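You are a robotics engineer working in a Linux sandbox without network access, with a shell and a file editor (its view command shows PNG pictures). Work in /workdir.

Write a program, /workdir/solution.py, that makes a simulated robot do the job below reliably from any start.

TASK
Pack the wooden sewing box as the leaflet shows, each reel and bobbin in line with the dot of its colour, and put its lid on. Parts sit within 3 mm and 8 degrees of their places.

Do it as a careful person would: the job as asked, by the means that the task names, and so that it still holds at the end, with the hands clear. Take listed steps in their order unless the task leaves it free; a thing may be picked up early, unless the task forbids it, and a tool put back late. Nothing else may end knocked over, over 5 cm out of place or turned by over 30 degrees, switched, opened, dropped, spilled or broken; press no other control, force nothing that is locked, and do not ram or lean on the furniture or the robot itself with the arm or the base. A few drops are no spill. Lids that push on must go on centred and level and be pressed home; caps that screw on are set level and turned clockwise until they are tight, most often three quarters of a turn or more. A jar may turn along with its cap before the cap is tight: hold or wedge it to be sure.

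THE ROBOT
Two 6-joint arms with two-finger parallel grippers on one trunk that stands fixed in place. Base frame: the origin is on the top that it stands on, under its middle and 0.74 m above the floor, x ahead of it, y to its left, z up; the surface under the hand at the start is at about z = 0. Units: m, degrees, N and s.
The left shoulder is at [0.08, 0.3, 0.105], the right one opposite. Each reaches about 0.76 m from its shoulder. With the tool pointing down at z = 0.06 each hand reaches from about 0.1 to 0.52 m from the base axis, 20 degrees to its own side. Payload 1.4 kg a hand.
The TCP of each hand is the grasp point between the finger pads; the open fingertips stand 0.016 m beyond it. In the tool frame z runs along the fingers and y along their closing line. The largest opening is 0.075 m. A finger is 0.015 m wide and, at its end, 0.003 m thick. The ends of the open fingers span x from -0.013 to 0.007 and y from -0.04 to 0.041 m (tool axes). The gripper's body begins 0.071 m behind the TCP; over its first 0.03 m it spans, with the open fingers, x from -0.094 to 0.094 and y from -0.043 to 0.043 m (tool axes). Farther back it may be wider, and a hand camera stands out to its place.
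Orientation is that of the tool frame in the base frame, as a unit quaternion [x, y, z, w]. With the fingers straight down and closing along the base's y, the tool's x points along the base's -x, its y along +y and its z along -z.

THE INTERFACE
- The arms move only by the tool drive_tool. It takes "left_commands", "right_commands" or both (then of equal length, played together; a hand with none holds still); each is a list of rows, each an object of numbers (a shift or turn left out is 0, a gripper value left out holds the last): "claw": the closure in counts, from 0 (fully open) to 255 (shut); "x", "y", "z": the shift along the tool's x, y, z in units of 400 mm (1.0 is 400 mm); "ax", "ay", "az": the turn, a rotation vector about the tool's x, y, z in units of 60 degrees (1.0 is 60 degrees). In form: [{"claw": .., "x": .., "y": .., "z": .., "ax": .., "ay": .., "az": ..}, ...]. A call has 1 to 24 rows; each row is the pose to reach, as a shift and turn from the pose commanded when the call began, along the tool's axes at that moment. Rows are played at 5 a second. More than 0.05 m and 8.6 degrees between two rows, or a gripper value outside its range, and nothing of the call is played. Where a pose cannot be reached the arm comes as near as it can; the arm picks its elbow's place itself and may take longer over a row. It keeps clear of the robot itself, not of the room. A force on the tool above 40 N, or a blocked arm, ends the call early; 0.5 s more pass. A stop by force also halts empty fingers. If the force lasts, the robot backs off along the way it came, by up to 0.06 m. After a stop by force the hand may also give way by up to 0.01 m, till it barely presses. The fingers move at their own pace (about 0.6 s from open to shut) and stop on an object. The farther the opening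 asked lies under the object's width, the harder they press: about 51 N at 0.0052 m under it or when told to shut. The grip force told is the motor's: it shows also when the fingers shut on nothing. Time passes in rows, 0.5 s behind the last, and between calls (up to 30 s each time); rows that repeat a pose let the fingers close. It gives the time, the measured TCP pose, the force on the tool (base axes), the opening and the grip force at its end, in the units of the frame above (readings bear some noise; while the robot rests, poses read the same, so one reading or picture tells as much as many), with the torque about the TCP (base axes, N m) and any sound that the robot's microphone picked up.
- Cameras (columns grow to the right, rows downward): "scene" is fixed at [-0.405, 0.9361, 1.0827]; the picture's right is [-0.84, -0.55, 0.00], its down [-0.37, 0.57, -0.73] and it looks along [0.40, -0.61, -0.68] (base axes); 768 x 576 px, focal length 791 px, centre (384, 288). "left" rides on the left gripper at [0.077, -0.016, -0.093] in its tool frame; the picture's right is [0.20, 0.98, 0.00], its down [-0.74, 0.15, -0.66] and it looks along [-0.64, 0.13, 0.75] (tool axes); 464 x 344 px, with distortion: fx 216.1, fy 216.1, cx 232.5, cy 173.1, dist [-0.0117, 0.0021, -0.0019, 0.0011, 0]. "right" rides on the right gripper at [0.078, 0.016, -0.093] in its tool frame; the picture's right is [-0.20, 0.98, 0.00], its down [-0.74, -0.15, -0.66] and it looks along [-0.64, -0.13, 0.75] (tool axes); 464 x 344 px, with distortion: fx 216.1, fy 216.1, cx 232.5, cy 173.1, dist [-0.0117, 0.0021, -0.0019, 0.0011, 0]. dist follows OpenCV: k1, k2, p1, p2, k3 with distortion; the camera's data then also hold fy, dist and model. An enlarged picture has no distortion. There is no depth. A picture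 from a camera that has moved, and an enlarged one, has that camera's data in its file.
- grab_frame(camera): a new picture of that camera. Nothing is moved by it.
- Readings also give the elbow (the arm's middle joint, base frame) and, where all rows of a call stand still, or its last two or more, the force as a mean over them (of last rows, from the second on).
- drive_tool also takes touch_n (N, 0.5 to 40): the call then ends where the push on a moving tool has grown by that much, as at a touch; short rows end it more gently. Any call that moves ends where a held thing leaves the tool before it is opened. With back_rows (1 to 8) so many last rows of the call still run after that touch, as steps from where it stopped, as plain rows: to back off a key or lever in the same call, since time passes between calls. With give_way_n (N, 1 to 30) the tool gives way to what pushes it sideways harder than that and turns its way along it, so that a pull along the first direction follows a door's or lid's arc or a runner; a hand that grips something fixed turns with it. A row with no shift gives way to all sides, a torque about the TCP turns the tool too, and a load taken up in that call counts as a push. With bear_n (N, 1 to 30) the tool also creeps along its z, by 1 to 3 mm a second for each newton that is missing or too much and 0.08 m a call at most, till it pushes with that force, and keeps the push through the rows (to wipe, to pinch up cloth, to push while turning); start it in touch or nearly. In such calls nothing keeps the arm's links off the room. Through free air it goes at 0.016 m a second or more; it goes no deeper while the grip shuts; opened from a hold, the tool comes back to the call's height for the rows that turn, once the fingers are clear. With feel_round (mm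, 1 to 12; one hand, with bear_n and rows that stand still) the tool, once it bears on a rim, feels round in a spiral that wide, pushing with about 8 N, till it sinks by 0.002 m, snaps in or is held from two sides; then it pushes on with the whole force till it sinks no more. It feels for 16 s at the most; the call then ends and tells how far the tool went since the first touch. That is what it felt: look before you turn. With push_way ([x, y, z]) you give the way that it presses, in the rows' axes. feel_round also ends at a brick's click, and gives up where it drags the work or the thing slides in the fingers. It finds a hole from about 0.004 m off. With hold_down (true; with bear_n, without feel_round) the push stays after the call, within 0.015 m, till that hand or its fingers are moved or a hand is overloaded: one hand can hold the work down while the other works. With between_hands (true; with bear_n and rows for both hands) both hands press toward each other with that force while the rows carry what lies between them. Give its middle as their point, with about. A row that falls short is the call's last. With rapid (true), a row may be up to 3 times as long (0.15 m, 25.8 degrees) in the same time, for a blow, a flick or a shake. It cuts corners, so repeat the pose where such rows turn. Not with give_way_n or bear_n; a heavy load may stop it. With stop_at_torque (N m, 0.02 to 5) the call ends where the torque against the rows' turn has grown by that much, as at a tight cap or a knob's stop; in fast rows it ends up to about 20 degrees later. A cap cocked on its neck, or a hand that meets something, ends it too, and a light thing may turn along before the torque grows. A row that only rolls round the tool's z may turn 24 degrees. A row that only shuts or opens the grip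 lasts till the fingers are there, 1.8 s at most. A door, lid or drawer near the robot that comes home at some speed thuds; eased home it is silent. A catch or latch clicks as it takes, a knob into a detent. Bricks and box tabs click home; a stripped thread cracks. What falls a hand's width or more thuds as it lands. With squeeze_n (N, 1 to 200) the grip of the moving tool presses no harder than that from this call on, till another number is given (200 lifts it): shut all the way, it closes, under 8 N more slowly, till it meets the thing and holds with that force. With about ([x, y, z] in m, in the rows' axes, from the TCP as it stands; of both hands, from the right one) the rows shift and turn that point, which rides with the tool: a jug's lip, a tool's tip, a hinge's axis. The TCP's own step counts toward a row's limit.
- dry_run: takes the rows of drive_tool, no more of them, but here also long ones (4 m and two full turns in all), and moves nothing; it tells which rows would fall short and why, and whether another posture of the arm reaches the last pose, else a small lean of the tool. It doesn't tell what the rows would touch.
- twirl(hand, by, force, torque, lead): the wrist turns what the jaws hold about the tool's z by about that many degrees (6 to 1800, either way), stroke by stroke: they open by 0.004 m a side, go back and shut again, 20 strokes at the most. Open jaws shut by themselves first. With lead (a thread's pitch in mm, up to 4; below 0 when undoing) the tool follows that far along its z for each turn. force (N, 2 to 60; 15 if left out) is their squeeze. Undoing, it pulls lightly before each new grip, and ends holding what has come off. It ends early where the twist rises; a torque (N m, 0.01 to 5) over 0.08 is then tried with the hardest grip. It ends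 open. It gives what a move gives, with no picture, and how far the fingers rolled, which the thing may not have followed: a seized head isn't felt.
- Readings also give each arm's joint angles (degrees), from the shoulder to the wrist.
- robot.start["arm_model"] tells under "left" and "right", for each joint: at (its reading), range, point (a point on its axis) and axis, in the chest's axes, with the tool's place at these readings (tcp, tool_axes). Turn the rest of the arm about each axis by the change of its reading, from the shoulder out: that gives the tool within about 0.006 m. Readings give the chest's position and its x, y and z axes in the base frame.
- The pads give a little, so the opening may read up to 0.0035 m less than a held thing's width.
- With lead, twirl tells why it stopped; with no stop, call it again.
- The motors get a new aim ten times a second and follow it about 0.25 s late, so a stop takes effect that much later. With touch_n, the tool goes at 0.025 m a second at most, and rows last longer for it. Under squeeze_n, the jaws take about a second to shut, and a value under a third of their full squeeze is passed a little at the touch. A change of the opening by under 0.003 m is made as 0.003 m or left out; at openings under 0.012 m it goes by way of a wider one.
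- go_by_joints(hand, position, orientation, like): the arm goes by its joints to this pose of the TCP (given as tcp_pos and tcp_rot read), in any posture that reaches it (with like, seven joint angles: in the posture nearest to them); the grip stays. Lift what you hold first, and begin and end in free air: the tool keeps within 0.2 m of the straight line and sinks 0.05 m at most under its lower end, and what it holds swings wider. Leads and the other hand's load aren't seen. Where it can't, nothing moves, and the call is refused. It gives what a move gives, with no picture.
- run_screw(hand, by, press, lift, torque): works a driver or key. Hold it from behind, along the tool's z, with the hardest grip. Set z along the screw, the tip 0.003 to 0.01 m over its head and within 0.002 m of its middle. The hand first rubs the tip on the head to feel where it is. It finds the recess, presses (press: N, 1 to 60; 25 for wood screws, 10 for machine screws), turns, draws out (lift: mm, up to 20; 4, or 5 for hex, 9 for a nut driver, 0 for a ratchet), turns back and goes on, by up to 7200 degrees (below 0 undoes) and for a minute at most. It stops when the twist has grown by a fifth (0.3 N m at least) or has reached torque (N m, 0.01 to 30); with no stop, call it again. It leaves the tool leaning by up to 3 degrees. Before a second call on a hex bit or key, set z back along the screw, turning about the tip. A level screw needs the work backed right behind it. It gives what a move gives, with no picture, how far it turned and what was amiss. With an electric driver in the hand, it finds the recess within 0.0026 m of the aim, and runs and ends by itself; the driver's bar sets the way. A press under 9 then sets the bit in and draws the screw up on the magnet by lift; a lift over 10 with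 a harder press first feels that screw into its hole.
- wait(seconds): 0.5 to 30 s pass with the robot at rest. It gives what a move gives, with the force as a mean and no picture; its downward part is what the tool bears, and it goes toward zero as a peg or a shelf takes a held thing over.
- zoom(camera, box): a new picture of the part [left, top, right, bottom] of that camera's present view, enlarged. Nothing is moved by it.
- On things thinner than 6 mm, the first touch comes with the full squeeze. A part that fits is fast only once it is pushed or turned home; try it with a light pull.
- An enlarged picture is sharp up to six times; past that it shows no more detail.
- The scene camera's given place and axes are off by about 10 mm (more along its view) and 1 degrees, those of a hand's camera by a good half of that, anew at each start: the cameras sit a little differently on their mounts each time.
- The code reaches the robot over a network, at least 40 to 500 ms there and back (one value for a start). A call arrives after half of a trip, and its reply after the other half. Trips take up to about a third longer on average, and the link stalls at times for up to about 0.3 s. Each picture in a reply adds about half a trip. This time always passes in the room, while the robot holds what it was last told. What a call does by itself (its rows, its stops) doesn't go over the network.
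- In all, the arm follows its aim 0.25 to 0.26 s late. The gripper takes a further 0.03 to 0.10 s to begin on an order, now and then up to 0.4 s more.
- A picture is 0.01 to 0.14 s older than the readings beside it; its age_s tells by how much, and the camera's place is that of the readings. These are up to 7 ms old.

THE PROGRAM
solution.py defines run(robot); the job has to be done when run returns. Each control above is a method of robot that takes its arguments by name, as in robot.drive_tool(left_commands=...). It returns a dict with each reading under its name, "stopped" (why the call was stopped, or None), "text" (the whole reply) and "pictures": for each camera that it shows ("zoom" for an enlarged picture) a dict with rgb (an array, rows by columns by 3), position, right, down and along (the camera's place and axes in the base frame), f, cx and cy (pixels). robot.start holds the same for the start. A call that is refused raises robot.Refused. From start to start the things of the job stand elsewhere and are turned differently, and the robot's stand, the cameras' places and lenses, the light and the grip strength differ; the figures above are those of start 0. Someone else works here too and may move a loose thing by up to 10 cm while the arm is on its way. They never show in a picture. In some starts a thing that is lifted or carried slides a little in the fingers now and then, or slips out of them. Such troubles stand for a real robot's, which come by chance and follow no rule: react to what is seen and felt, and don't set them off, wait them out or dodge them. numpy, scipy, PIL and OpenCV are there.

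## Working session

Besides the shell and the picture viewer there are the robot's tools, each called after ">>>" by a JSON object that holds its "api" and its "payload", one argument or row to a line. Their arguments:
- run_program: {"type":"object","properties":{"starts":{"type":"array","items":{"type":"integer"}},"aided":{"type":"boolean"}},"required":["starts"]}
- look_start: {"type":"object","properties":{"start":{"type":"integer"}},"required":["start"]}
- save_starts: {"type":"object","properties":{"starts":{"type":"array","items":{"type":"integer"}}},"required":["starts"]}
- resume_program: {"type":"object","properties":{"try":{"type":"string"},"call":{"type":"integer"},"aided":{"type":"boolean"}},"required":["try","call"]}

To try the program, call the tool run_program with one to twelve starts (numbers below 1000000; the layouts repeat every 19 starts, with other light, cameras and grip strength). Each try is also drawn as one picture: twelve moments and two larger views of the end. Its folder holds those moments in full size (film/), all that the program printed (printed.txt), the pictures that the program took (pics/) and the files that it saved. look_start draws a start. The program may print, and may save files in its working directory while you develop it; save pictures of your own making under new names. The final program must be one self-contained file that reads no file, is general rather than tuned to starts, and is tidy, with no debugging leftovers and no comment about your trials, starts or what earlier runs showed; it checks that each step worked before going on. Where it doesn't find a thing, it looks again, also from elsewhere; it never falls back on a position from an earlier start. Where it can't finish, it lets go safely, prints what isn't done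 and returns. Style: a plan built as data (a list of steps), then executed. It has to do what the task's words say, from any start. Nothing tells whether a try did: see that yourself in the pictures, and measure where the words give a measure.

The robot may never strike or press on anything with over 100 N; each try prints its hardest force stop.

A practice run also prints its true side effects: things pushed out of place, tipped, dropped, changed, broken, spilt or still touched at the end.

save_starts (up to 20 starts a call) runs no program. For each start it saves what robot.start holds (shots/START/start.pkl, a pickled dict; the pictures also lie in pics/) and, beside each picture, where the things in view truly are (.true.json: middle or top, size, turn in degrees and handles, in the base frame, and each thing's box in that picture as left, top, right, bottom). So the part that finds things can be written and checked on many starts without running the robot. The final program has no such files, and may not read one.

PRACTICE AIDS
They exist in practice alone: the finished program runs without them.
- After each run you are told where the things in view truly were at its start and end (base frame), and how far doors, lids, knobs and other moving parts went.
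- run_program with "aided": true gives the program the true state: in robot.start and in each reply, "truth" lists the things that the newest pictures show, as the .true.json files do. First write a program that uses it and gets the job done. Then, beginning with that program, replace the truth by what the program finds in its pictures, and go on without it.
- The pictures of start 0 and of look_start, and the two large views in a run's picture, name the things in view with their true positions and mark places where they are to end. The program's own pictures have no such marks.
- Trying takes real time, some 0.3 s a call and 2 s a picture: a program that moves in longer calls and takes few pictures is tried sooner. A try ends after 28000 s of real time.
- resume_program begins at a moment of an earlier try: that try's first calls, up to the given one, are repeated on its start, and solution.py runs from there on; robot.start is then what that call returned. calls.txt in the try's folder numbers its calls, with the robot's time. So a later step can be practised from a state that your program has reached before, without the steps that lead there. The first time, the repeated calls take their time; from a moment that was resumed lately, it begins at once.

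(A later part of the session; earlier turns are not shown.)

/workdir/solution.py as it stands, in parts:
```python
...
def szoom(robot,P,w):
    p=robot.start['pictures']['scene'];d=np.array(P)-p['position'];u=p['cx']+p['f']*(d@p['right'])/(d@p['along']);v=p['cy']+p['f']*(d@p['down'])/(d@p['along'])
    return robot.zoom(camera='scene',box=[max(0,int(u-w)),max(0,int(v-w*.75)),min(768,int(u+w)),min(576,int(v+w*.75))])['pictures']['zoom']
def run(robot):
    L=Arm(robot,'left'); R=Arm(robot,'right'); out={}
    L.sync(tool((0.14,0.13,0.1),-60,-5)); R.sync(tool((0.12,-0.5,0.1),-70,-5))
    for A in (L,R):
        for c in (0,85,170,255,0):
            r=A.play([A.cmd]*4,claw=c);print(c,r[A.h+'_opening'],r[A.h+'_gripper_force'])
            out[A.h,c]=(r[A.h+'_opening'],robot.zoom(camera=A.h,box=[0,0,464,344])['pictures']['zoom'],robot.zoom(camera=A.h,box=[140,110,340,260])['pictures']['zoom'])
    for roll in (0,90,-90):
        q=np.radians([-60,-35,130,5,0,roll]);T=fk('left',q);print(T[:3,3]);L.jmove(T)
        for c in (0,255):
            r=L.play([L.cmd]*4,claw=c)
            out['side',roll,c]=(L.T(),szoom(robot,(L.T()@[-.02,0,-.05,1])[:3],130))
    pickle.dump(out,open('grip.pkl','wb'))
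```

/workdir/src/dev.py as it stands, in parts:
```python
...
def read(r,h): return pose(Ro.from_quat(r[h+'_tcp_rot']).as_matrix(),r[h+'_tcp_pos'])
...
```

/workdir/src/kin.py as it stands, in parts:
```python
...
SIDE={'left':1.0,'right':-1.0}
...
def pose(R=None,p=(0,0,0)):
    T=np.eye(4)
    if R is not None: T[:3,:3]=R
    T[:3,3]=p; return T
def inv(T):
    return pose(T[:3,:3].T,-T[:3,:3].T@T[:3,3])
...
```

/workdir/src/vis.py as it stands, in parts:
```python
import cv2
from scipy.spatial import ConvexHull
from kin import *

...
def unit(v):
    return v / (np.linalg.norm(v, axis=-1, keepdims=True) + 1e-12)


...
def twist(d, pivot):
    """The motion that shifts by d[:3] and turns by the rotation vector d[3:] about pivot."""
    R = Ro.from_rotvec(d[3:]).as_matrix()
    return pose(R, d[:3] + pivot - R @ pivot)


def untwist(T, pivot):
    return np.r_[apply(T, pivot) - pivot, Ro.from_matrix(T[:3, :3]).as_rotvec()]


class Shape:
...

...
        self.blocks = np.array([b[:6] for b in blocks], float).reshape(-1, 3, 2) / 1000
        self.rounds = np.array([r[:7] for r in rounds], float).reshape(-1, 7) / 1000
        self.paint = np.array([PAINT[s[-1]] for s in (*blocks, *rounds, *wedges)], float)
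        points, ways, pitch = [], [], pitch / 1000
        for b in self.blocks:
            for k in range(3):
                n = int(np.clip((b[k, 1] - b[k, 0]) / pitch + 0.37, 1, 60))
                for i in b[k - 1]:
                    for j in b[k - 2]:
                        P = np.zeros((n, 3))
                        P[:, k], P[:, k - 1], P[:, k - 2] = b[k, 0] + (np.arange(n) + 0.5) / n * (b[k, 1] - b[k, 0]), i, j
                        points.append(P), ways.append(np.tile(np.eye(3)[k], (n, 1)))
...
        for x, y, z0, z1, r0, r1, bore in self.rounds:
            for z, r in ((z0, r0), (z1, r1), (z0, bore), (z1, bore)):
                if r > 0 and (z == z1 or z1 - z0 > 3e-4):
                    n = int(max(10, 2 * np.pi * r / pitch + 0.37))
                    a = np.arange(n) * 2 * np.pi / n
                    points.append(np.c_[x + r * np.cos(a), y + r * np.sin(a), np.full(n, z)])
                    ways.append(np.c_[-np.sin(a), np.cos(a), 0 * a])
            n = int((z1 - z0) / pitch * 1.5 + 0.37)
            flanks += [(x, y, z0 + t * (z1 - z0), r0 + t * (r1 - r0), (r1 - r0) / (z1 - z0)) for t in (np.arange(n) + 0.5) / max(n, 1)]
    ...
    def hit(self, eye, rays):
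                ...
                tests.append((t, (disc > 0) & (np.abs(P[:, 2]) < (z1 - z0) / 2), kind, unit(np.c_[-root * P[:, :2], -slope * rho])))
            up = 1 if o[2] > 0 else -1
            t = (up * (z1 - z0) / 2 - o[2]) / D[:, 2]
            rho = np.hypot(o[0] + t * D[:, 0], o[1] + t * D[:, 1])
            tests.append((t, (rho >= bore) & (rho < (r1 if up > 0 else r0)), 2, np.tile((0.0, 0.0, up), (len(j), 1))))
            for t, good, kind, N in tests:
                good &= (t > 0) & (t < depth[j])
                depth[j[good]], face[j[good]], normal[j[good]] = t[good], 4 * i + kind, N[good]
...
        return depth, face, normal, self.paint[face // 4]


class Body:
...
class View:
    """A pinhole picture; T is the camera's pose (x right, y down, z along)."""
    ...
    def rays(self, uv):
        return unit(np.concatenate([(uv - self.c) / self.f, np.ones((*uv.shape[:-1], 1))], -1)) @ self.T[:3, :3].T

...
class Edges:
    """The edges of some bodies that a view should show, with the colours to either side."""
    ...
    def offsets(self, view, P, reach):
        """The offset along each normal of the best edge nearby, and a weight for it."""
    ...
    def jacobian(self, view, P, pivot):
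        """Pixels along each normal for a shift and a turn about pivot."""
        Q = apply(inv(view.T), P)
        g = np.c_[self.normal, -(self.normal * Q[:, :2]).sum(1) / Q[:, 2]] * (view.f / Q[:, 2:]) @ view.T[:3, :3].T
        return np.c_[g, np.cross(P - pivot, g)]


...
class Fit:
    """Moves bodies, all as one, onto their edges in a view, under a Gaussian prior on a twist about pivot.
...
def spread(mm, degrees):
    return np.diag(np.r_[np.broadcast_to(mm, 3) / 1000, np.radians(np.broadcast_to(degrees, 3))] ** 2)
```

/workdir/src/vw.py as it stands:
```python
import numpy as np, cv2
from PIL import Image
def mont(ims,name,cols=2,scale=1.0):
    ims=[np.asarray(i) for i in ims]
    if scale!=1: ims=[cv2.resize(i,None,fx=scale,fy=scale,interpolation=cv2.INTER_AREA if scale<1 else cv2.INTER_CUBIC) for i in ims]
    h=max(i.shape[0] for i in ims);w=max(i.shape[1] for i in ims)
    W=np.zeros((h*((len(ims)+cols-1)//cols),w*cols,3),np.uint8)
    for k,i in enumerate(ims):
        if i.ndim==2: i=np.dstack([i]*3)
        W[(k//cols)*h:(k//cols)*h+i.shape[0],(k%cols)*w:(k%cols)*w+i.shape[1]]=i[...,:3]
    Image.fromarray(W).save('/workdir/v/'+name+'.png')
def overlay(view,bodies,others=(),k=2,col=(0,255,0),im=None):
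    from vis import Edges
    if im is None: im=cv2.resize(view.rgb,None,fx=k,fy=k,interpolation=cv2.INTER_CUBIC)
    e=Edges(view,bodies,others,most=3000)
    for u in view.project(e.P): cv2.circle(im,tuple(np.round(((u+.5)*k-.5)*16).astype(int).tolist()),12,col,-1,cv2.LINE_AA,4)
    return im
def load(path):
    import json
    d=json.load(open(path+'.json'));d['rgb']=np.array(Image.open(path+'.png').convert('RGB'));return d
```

View /workdir/v/a.png

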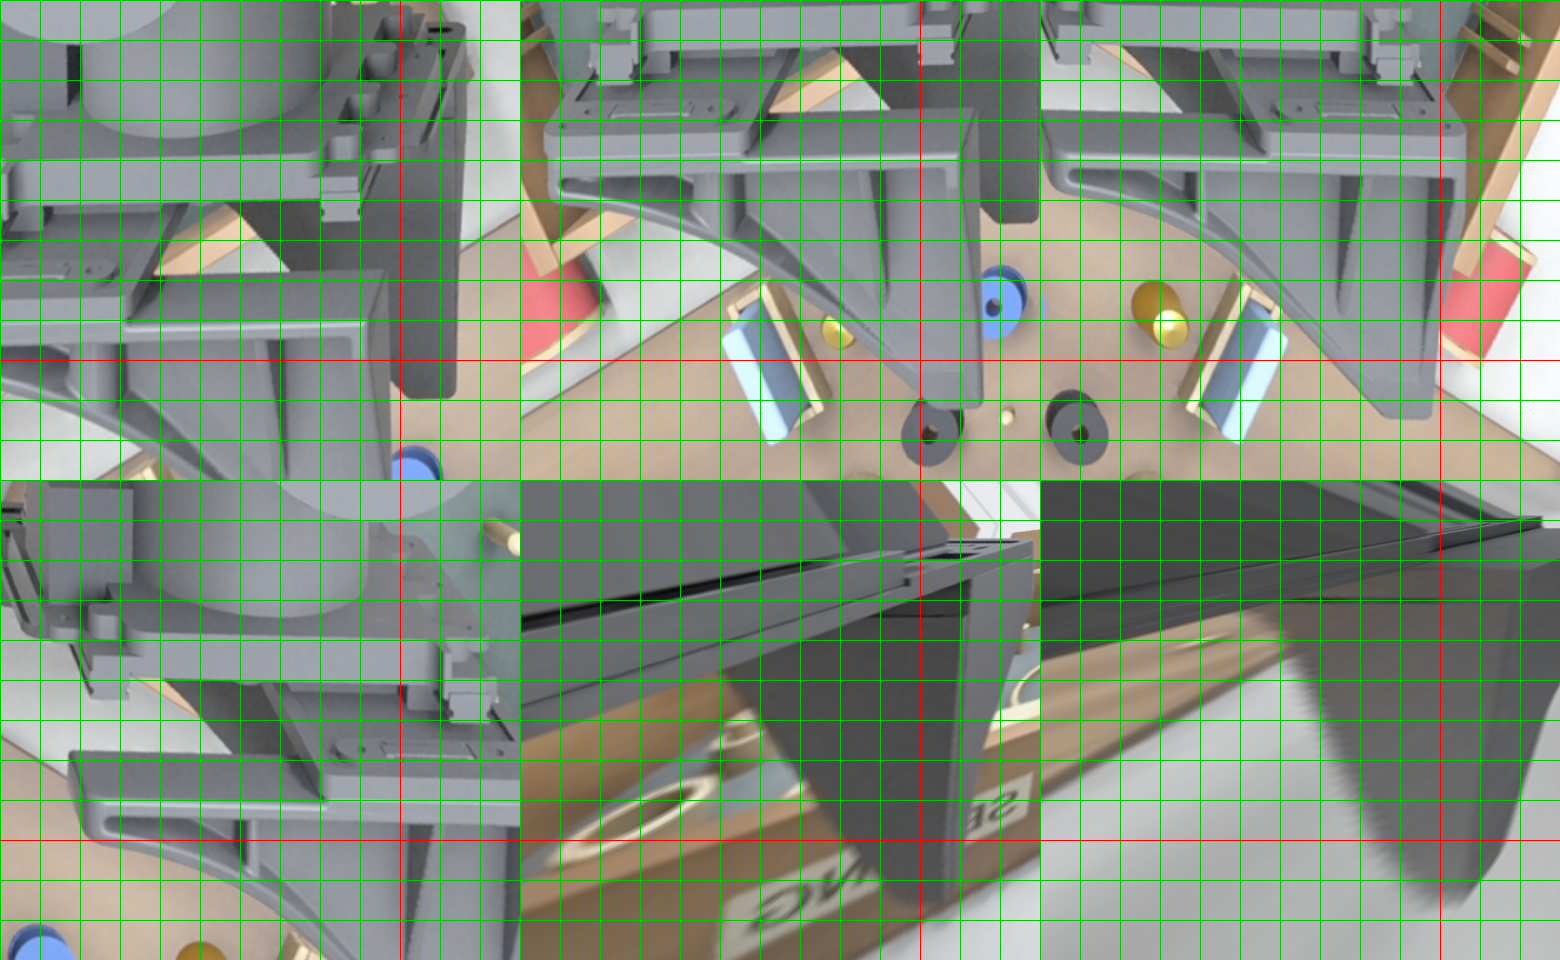

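```bash
cd /workdir; python3 - <<'E'
s=open('src/vis.py').read()
s=s.replace("import cv2\n","import cv2\nfrom scipy.spatial import ConvexHull\n")
s=s.replace('''    """A rigid thing made of blocks (x0, x1, y0, y1, z0, z1, paint) and upright rounds
    (x, y, z0, z1, r0, r1, bore, paint), all in mm."""

    def __init__(self, blocks=(), rounds=(), pitch=2.0):''','''    """A rigid thing made of blocks (x0, x1, y0, y1, z0, z1, paint), upright rounds (x, y, z0, z1, r0, r1, bore, paint)
    and wedges (four corners, the four corners that they are joined to, paint), all in mm."""

    def __init__(self, blocks=(), rounds=(), wedges=(), pitch=2.0):''')
s=s.replace("for s in (*blocks, *rounds)]","for s in (*blocks, *rounds, *wedges)]")
s=s.replace('''        flanks = []
        for x, y, z0''','''        self.wedges, flanks = [], []
        for a, b, _ in wedges:
            a, b = np.array(a) / 1000, np.array(b) / 1000
            self.wedges.append(ConvexHull(np.vstack([a, b])).equations)
            for p, q in (*zip(a, b), *zip(a, np.roll(a, 1, 0))):
                n = int(np.linalg.norm(q - p) / pitch + 1.37)
                points.append(p + (q - p) * (np.arange(n)[:, None] + 0.5) / n), ways.append(np.tile(unit(q - p), (n, 1)))
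        for x, y, z0''')
s=s.replace('''        return depth, face, normal, self.paint''','''        for i, E in enumerate(self.wedges, nb + len(self.rounds)):
            slope = rays @ E[:, :3].T
            t = -(E[:, :3] @ eye + E[:, 3]) / np.where(np.abs(slope) < 1e-9, 1e-9, slope)
            near = np.where(slope < 0, t, 0).max(1)
            j = each[(near < np.where(slope < 0, np.inf, t).min(1)) & (near > 0) & (near < depth)]
            depth[j], face[j], normal[j] = near[j], 4 * i, (0, 0, 0)
        return depth, face, normal, self.paint''')
open('src/vis.py','w').write(s)
E
cat > fingm.py <<'E'
import sys; sys.path.insert(0,'src')
from vis import *
MOUNT={'left':pose(Ro.from_rotvec([-0.5998,-0.4881,1.3041]).as_matrix(),(0.0752,-0.0159,-0.0927)),'right':pose(Ro.from_rotvec([-0.5152,-0.6326,1.6901]).as_matrix(),(0.0774,0.0161,-0.0930))}
F0=dict(b0=-5,f0=5,t0=1.2,z1=14,b1=-7.5,f1=6.3,t1=2,z2=-2,b2=-20,f2=7,t2=4.5,z3=-20,b3=-34,f3=8,t3=11,z4=-42,b4=-50,f4=9,t4=20)
def finger(p,s,op):
    p={**p,'z0':16};L=[[(p[f'b{i}'],s*op*500,p[f'z{i}']),(p[f'f{i}'],s*op*500,p[f'z{i}']),(p[f'f{i}'],s*(op*500+p[f't{i}']),p[f'z{i}']),(p[f'b{i}']+.3*p[f't{i}'],s*(op*500+p[f't{i}']*.7),p[f'z{i}'])] for i in range(5)]
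    return [(a,b,'grip') for a,b in zip(L,L[1:])]
def both(p,op): return Shape(wedges=finger(p,1,op)+finger(p,-1,op),pitch=1.0)
E
cat > t.py <<'E'
from fingm import *
from vw import *
import pickle
np.set_printoptions(precision=2,suppress=True,linewidth=170)
o=pickle.load(open('runs/005_start5/grip.pkl','rb'))
D=[];cam={h:MOUNT[h].copy() for h in SIDE};cam['left']=cam['left']@pose(None,(-.0004,-.006,-.003));cam['right']=cam['right']@pose(None,(-.004,0,0))
for h in SIDE:
    for c in (0,85,170,255):
        for k in (1,2): D.append((h,o[h,c][0],View(o[h,c][k])))
p=dict(F0);free=[k for k in p if k not in('f2','z3','z4')];sig=np.array([1.5]*len(free))
for reach in (8,8,8,6,6,4,4,4,3,3,3,2,2,2,2,2):
    n=len(free);H=np.zeros((n+12,n+12));g=np.zeros(n+12);H[:n,:n]=np.diag(1/sig**2);g[:n]=-np.array([p[k]-F0[k] for k in free])/sig**2;sc=[]
    for j,h in enumerate(SIDE):
        Pm=np.linalg.inv(spread(6,.3));d0=untwist(MOUNT[h]@inv(cam[h]),np.zeros(3));H[n+6*j:n+6*j+6,n+6*j:n+6*j+6]+=Pm;g[n+6*j:n+6*j+6]-=Pm@d0
    for h,op,v in D:
        v.T=cam[h];S=both(p,op);e=Edges(v,[Body(S,np.eye(4))]);miss,w=e.offsets(v,e.P,reach);w=w*(e.P[:,2]>-.04)/(1+(miss/(.35*reach))**2)**2;J=e.jacobian(v,e.P,np.zeros(3));K=[]
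        for k in free:
            for eps in (.003,-.003):
                s=both({**p,k:p[k]+eps},op)
                if len(s.points)==len(S.points): break
            K.append(((s.points[e.index]-e.P)*J[:,:3]).sum(1)/eps)
        A=np.zeros((len(J),n+12));A[:,:n]=np.array(K).T;j=list(SIDE).index(h);A[:,n+6*j:n+6*j+6]=J
        H+=A.T@(A*w[:,None]);g+=A.T@(w*miss);sc.append(np.mean(np.abs(miss[e.P[:,2]>-.04])<.7))
    d=np.linalg.solve(H,g)
    for k,x in zip(free,d): p[k]+=x
    for j,h in enumerate(SIDE): cam[h]=inv(twist(d[n+6*j:n+6*j+6],np.zeros(3)))@cam[h]
print(np.array(sc));print({k:round(float(x),1) for k,x in p.items()})
for h in SIDE: print(h,(cam[h][:3,3]-MOUNT[h][:3,3])*1000,Ro.from_matrix(cam[h][:3,:3]@MOUNT[h][:3,:3].T).as_rotvec(degrees=True))
pickle.dump((p,cam),open('fing.pkl','wb'));ims=[]
for i in (0,1,7,8,9,15):
    h,op,v=D[i];v.T=cam[h];v.rgb=(255*(v.rgb/255.)**.6).astype(np.uint8);ims.append(overlay(v,[Body(both(p,op),np.eye(4))],k=1))
mont(ims,'a',3,1.1)
# mount over all starts
for h in SIDE:
    R=[]
    for s in range(19):
        d=pickle.load(open(f'shots/{s}/start.pkl','rb'));v=View(d['pictures'][h]);v.T=MOUNT[h].copy();b=Body(both(p,d[h+'_opening']),np.eye(4))
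        for c in (spread(4,.4),spread(1,.3)):
            f=Fit(v,[b],[],v.T[:3,3],c);v.T=inv(f.motion)@v.T
        R.append(np.r_[(v.T[:3,3]-MOUNT[h][:3,3])*1000,Ro.from_matrix(v.T[:3,:3]@MOUNT[h][:3,:3].T).as_rotvec(degrees=True),f.score])
    print(h,np.mean(R,0),np.std(R,0),'\n',np.array(R)[[0,1,2,5]],np.min(R,0)[-1])
E
time python3 t.py
```

```text
[0.7  0.74 0.8  0.64 0.41 0.34 0.65 0.46 0.75 0.76 0.82 0.57 0.52 0.28 0.76 0.61]
{'b0': -5.2, 'f0': 4.6, 't0': 1.1, 'z1': 13.4, 'b1': -8.5, 'f1': 7.1, 't1': 2.1, 'z2': -6.7, 'b2': -24.2, 'f2': 7.0, 't2': 5.3, 'z3': -20.0, 'b3': -31.6, 'f3': 7.8, 't3': 8.8, 'z4': -42.0, 'b4': -45.1, 'f4': 9.0, 't4': 17.3}
left [ 4.96 -0.54  1.41] [ 0.67  0.22 -0.2 ]
right [-0.38 -4.3  -0.83] [-0.22 -0.03  0.16]
left [ 1.75 -0.65  1.61  0.42 -0.44 -0.37  0.76] [5.78 4.45 4.64 0.4  0.33 0.33 0.14] 
 [[  4.34  -9.5    2.08   0.1   -0.54   0.     0.69]
 [ -1.92  -2.04  -2.86  -0.1   -0.78  -0.     0.78]
 [-10.02   1.97   4.91  -0.36  -0.34   0.11   0.7 ]
 [  5.96  -2.46   2.57   0.25  -0.54  -0.87   0.94]] 0.3903345724907063
right [-0.49  0.15  1.14 -0.17 -0.39  0.31  0.94] [5.4  2.35 5.76 0.32 0.27 0.26 0.02] 
 [[-8.16 -0.64 11.55  0.16 -0.4  -0.18  0.92]
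 [-1.59  2.26 -3.21 -0.48 -0.1   0.09  0.93]
 [ 0.8   1.88  5.16 -0.23 -0.01  0.49  0.93]
 [ 0.51 -3.32  0.1   0.06 -0.56  0.48  0.98]] 0.8736059479553904
real	0m22.285s
user	0m26.335s
sys	0m0.571s
```

View /workdir/v/a.png

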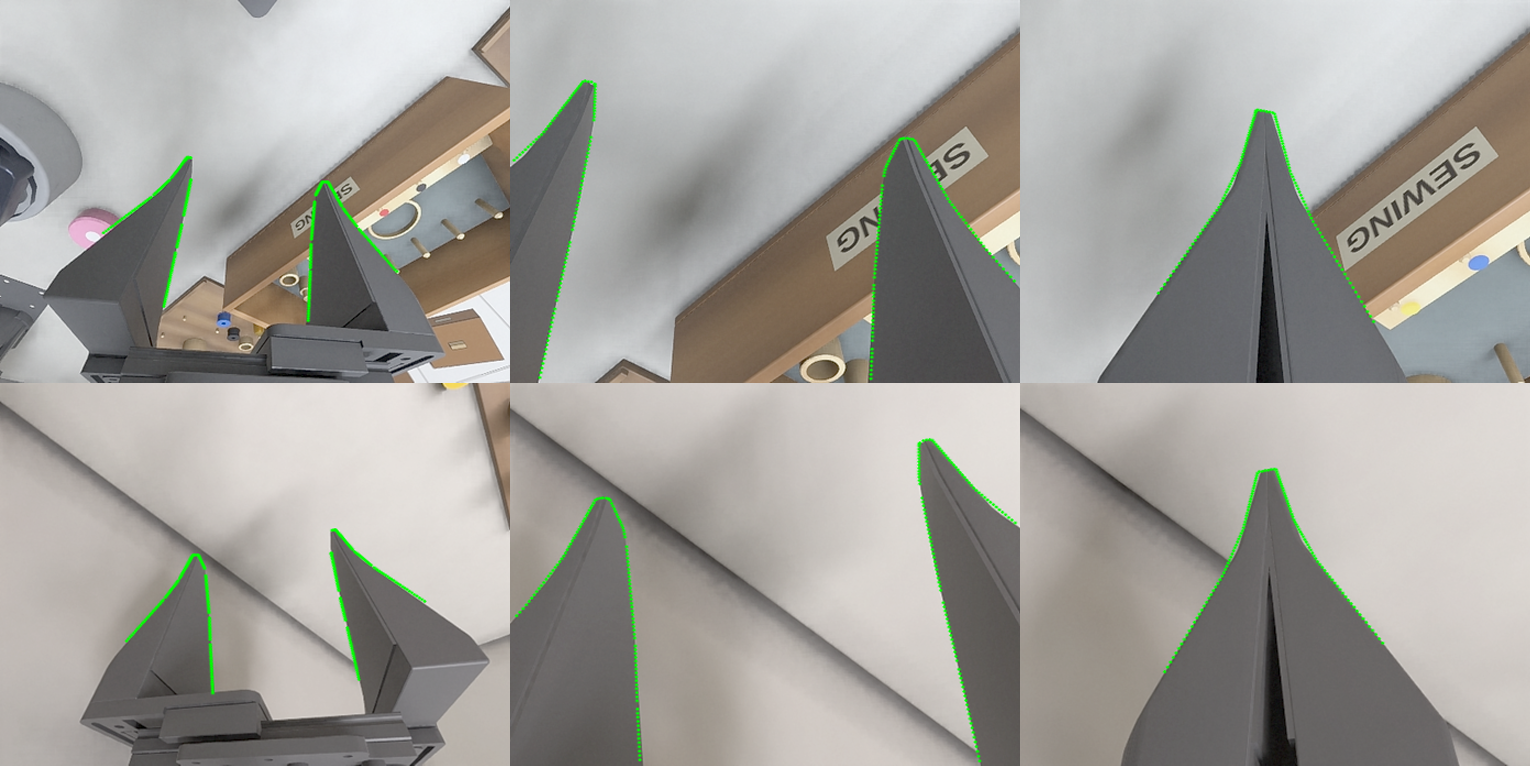

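```bash
cd /workdir
cat > t.py <<'E'
from boxm import *
from vw import *
import pickle
np.set_printoptions(precision=4,suppress=True,linewidth=170)
def bp(v,u,w,z):
    d=v.rays(np.array([u,w],float));o=v.T[:3,3];return o+d*(z-o[2])/d[2]
v=View(load('shots/2/pics/000_scene'));print('s2 table corner',bp(v,712,62,0),bp(v,10,68,0),'leaflet',bp(v,250,169,0),bp(v,479,163,0))
v=View(load('shots/8/pics/000_scene'));print('s8 table edge',bp(v,727,507,0),bp(v,733,250,0))
v=View(load('shots/0/pics/000_scene'));print('s0 table edge',bp(v,608,187,0),bp(v,321,89,0),'leaflet',bp(v,124,333,0))
p,Ts=pickle.load(open('boxfit2.pkl','rb'))
v=View(load('runs/003_start5/pics/017_zoom'));v.T=Ts[30]
for n,u,w,z in [('TL',927,57,.01),('TR',1335,82,.01),('BL',919,518,.01),('BR',1363,545,.01),('pin',1083,370,.012),('pin',1306,384,.012),('pin',1084,475,.012),('pin',1198,482,.012),('pin',1312,490,.012),('ring',1084,265,.018),('holdTL',932,243,.016),('holdBR',1018,273,.016),('blk',1033,92,.018),('blk',1240,105,.018),('div',1001,50,.056),('div',1305,69,.056)]:
    print(n,bp(v,u-768,w,z))
v=View(load('runs/003_start5/pics/002_zoom'));v.T=Ts[30]
mont([v.rgb],'a',1)
E
python3 t.py
```

```text
s2 table corner [ 0.759  -0.4293  0.    ] [0.7445 0.9314 0.    ] leaflet [0.5314 0.4551 0.    ] [0.5439 0.0311 0.    ]
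s8 table edge [-0.0566 -0.4203  0.    ] [ 0.3901 -0.4244  0.    ]
s0 table edge [-0.0266 -0.5966  0.    ] [ 0.7969 -0.5989  0.    ] leaflet [0.5646 0.3417 0.    ]
TL [ 0.5045 -0.045   0.01  ]
TR [ 0.5061 -0.2851  0.01  ]
BL [ 0.2257 -0.0455  0.01  ]
BR [ 0.2277 -0.2857  0.01  ]
pin [ 0.3159 -0.1347  0.012 ]
pin [ 0.3166 -0.2584  0.012 ]
pin [ 0.2556 -0.1346  0.012 ]
pin [ 0.256  -0.1968  0.012 ]
pin [ 0.2559 -0.2588  0.012 ]
ring [ 0.3762 -0.1344  0.018 ]
holdTL [ 0.3841 -0.049   0.016 ]
holdBR [ 0.3695 -0.0977  0.016 ]
blk [ 0.4822 -0.1058  0.018 ]
blk [ 0.4828 -0.226   0.018 ]
div [ 0.4876 -0.08    0.056 ]
div [ 0.4886 -0.2513  0.056 ]
```

View /workdir/v/a.png

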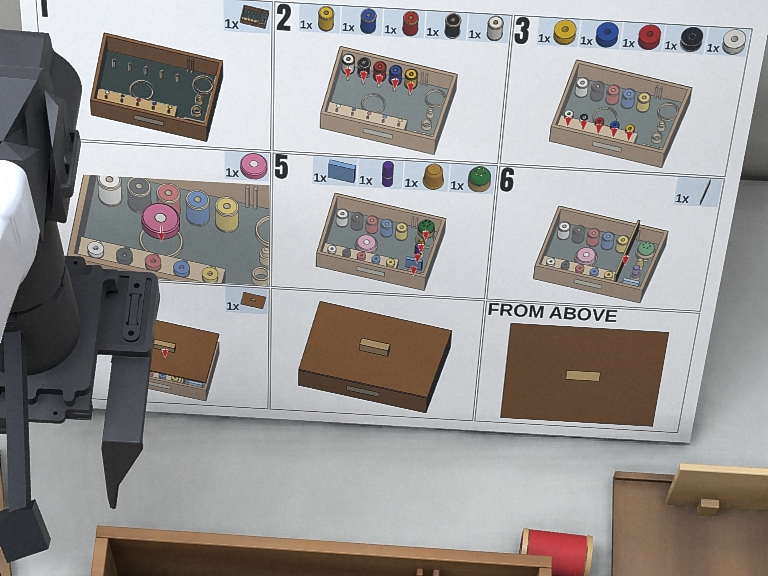

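```bash
cd /workdir && ls -la . src runs && wc -l src/*.py *.py
```

```text
.:
total 76
drwxr-xr-x  8 agent agent 4096 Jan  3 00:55 .
drwxr-xr-x 22 root  root  4096 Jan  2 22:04 ..
-rw-r--r--  1 agent agent 7031 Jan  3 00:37 boxfit.pkl
-rw-r--r--  1 agent agent 7115 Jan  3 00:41 boxfit2.pkl
-rw-r--r--  1 agent agent 1716 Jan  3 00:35 boxm.py
-rw-r--r--  1 agent agent  885 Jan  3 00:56 fing.pkl
-rw-r--r--  1 agent agent  740 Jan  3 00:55 fingm.py
drwxr-xr-x  2 agent agent 4096 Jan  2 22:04 pics
drwxr-xr-x  6 agent agent 4096 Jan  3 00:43 runs
drwxr-xr-x 21 agent agent 4096 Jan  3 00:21 shots
-rw-r--r--  1 agent agent 1158 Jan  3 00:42 solution.py
drwxr-xr-x  3 agent agent 4096 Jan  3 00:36 src
drwxr-xr-x  3 agent agent 4096 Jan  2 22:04 start0
-rw-r--r--  1 agent agent 1116 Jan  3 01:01 t.py
-rw-r--r--  1 agent agent 2189 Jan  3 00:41 t2.py
drwxr-xr-x  2 agent agent 4096 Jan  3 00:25 v

runs:
total 24
drwxr-xr-x 6 agent agent 4096 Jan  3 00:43 .
drwxr-xr-x 8 agent agent 4096 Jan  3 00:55 ..
drwxr-xr-x 3 agent agent 4096 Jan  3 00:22 002_start1
drwxr-xr-x 4 agent agent 4096 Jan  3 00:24 003_start5
drwxr-xr-x 4 agent agent 4096 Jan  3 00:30 004_start5
drwxr-xr-x 4 agent agent 4096 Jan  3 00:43 005_start5

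src:
total 44
drwxr-xr-x 3 agent agent  4096 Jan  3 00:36 .
drwxr-xr-x 8 agent agent  4096 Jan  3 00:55 ..
drwxr-xr-x 2 agent agent  4096 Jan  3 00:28 __pycache__
-rw-r--r-- 1 agent agent  1868 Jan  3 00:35 ba.py
-rw-r--r-- 1 agent agent  1576 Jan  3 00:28 dev.py
-rw-r--r-- 1 agent agent  1742 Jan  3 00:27 kin.py
-rw-r--r-- 1 agent agent 15905 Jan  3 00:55 vis.py
-rw-r--r-- 1 agent agent  1093 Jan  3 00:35 vw.py
   31 src/ba.py
   33 src/dev.py
   39 src/kin.py
  288 src/vis.py
   20 src/vw.py
   19 boxm.py
    8 fingm.py
   18 solution.py
   15 t.py
   36 t2.py
  507 total
```

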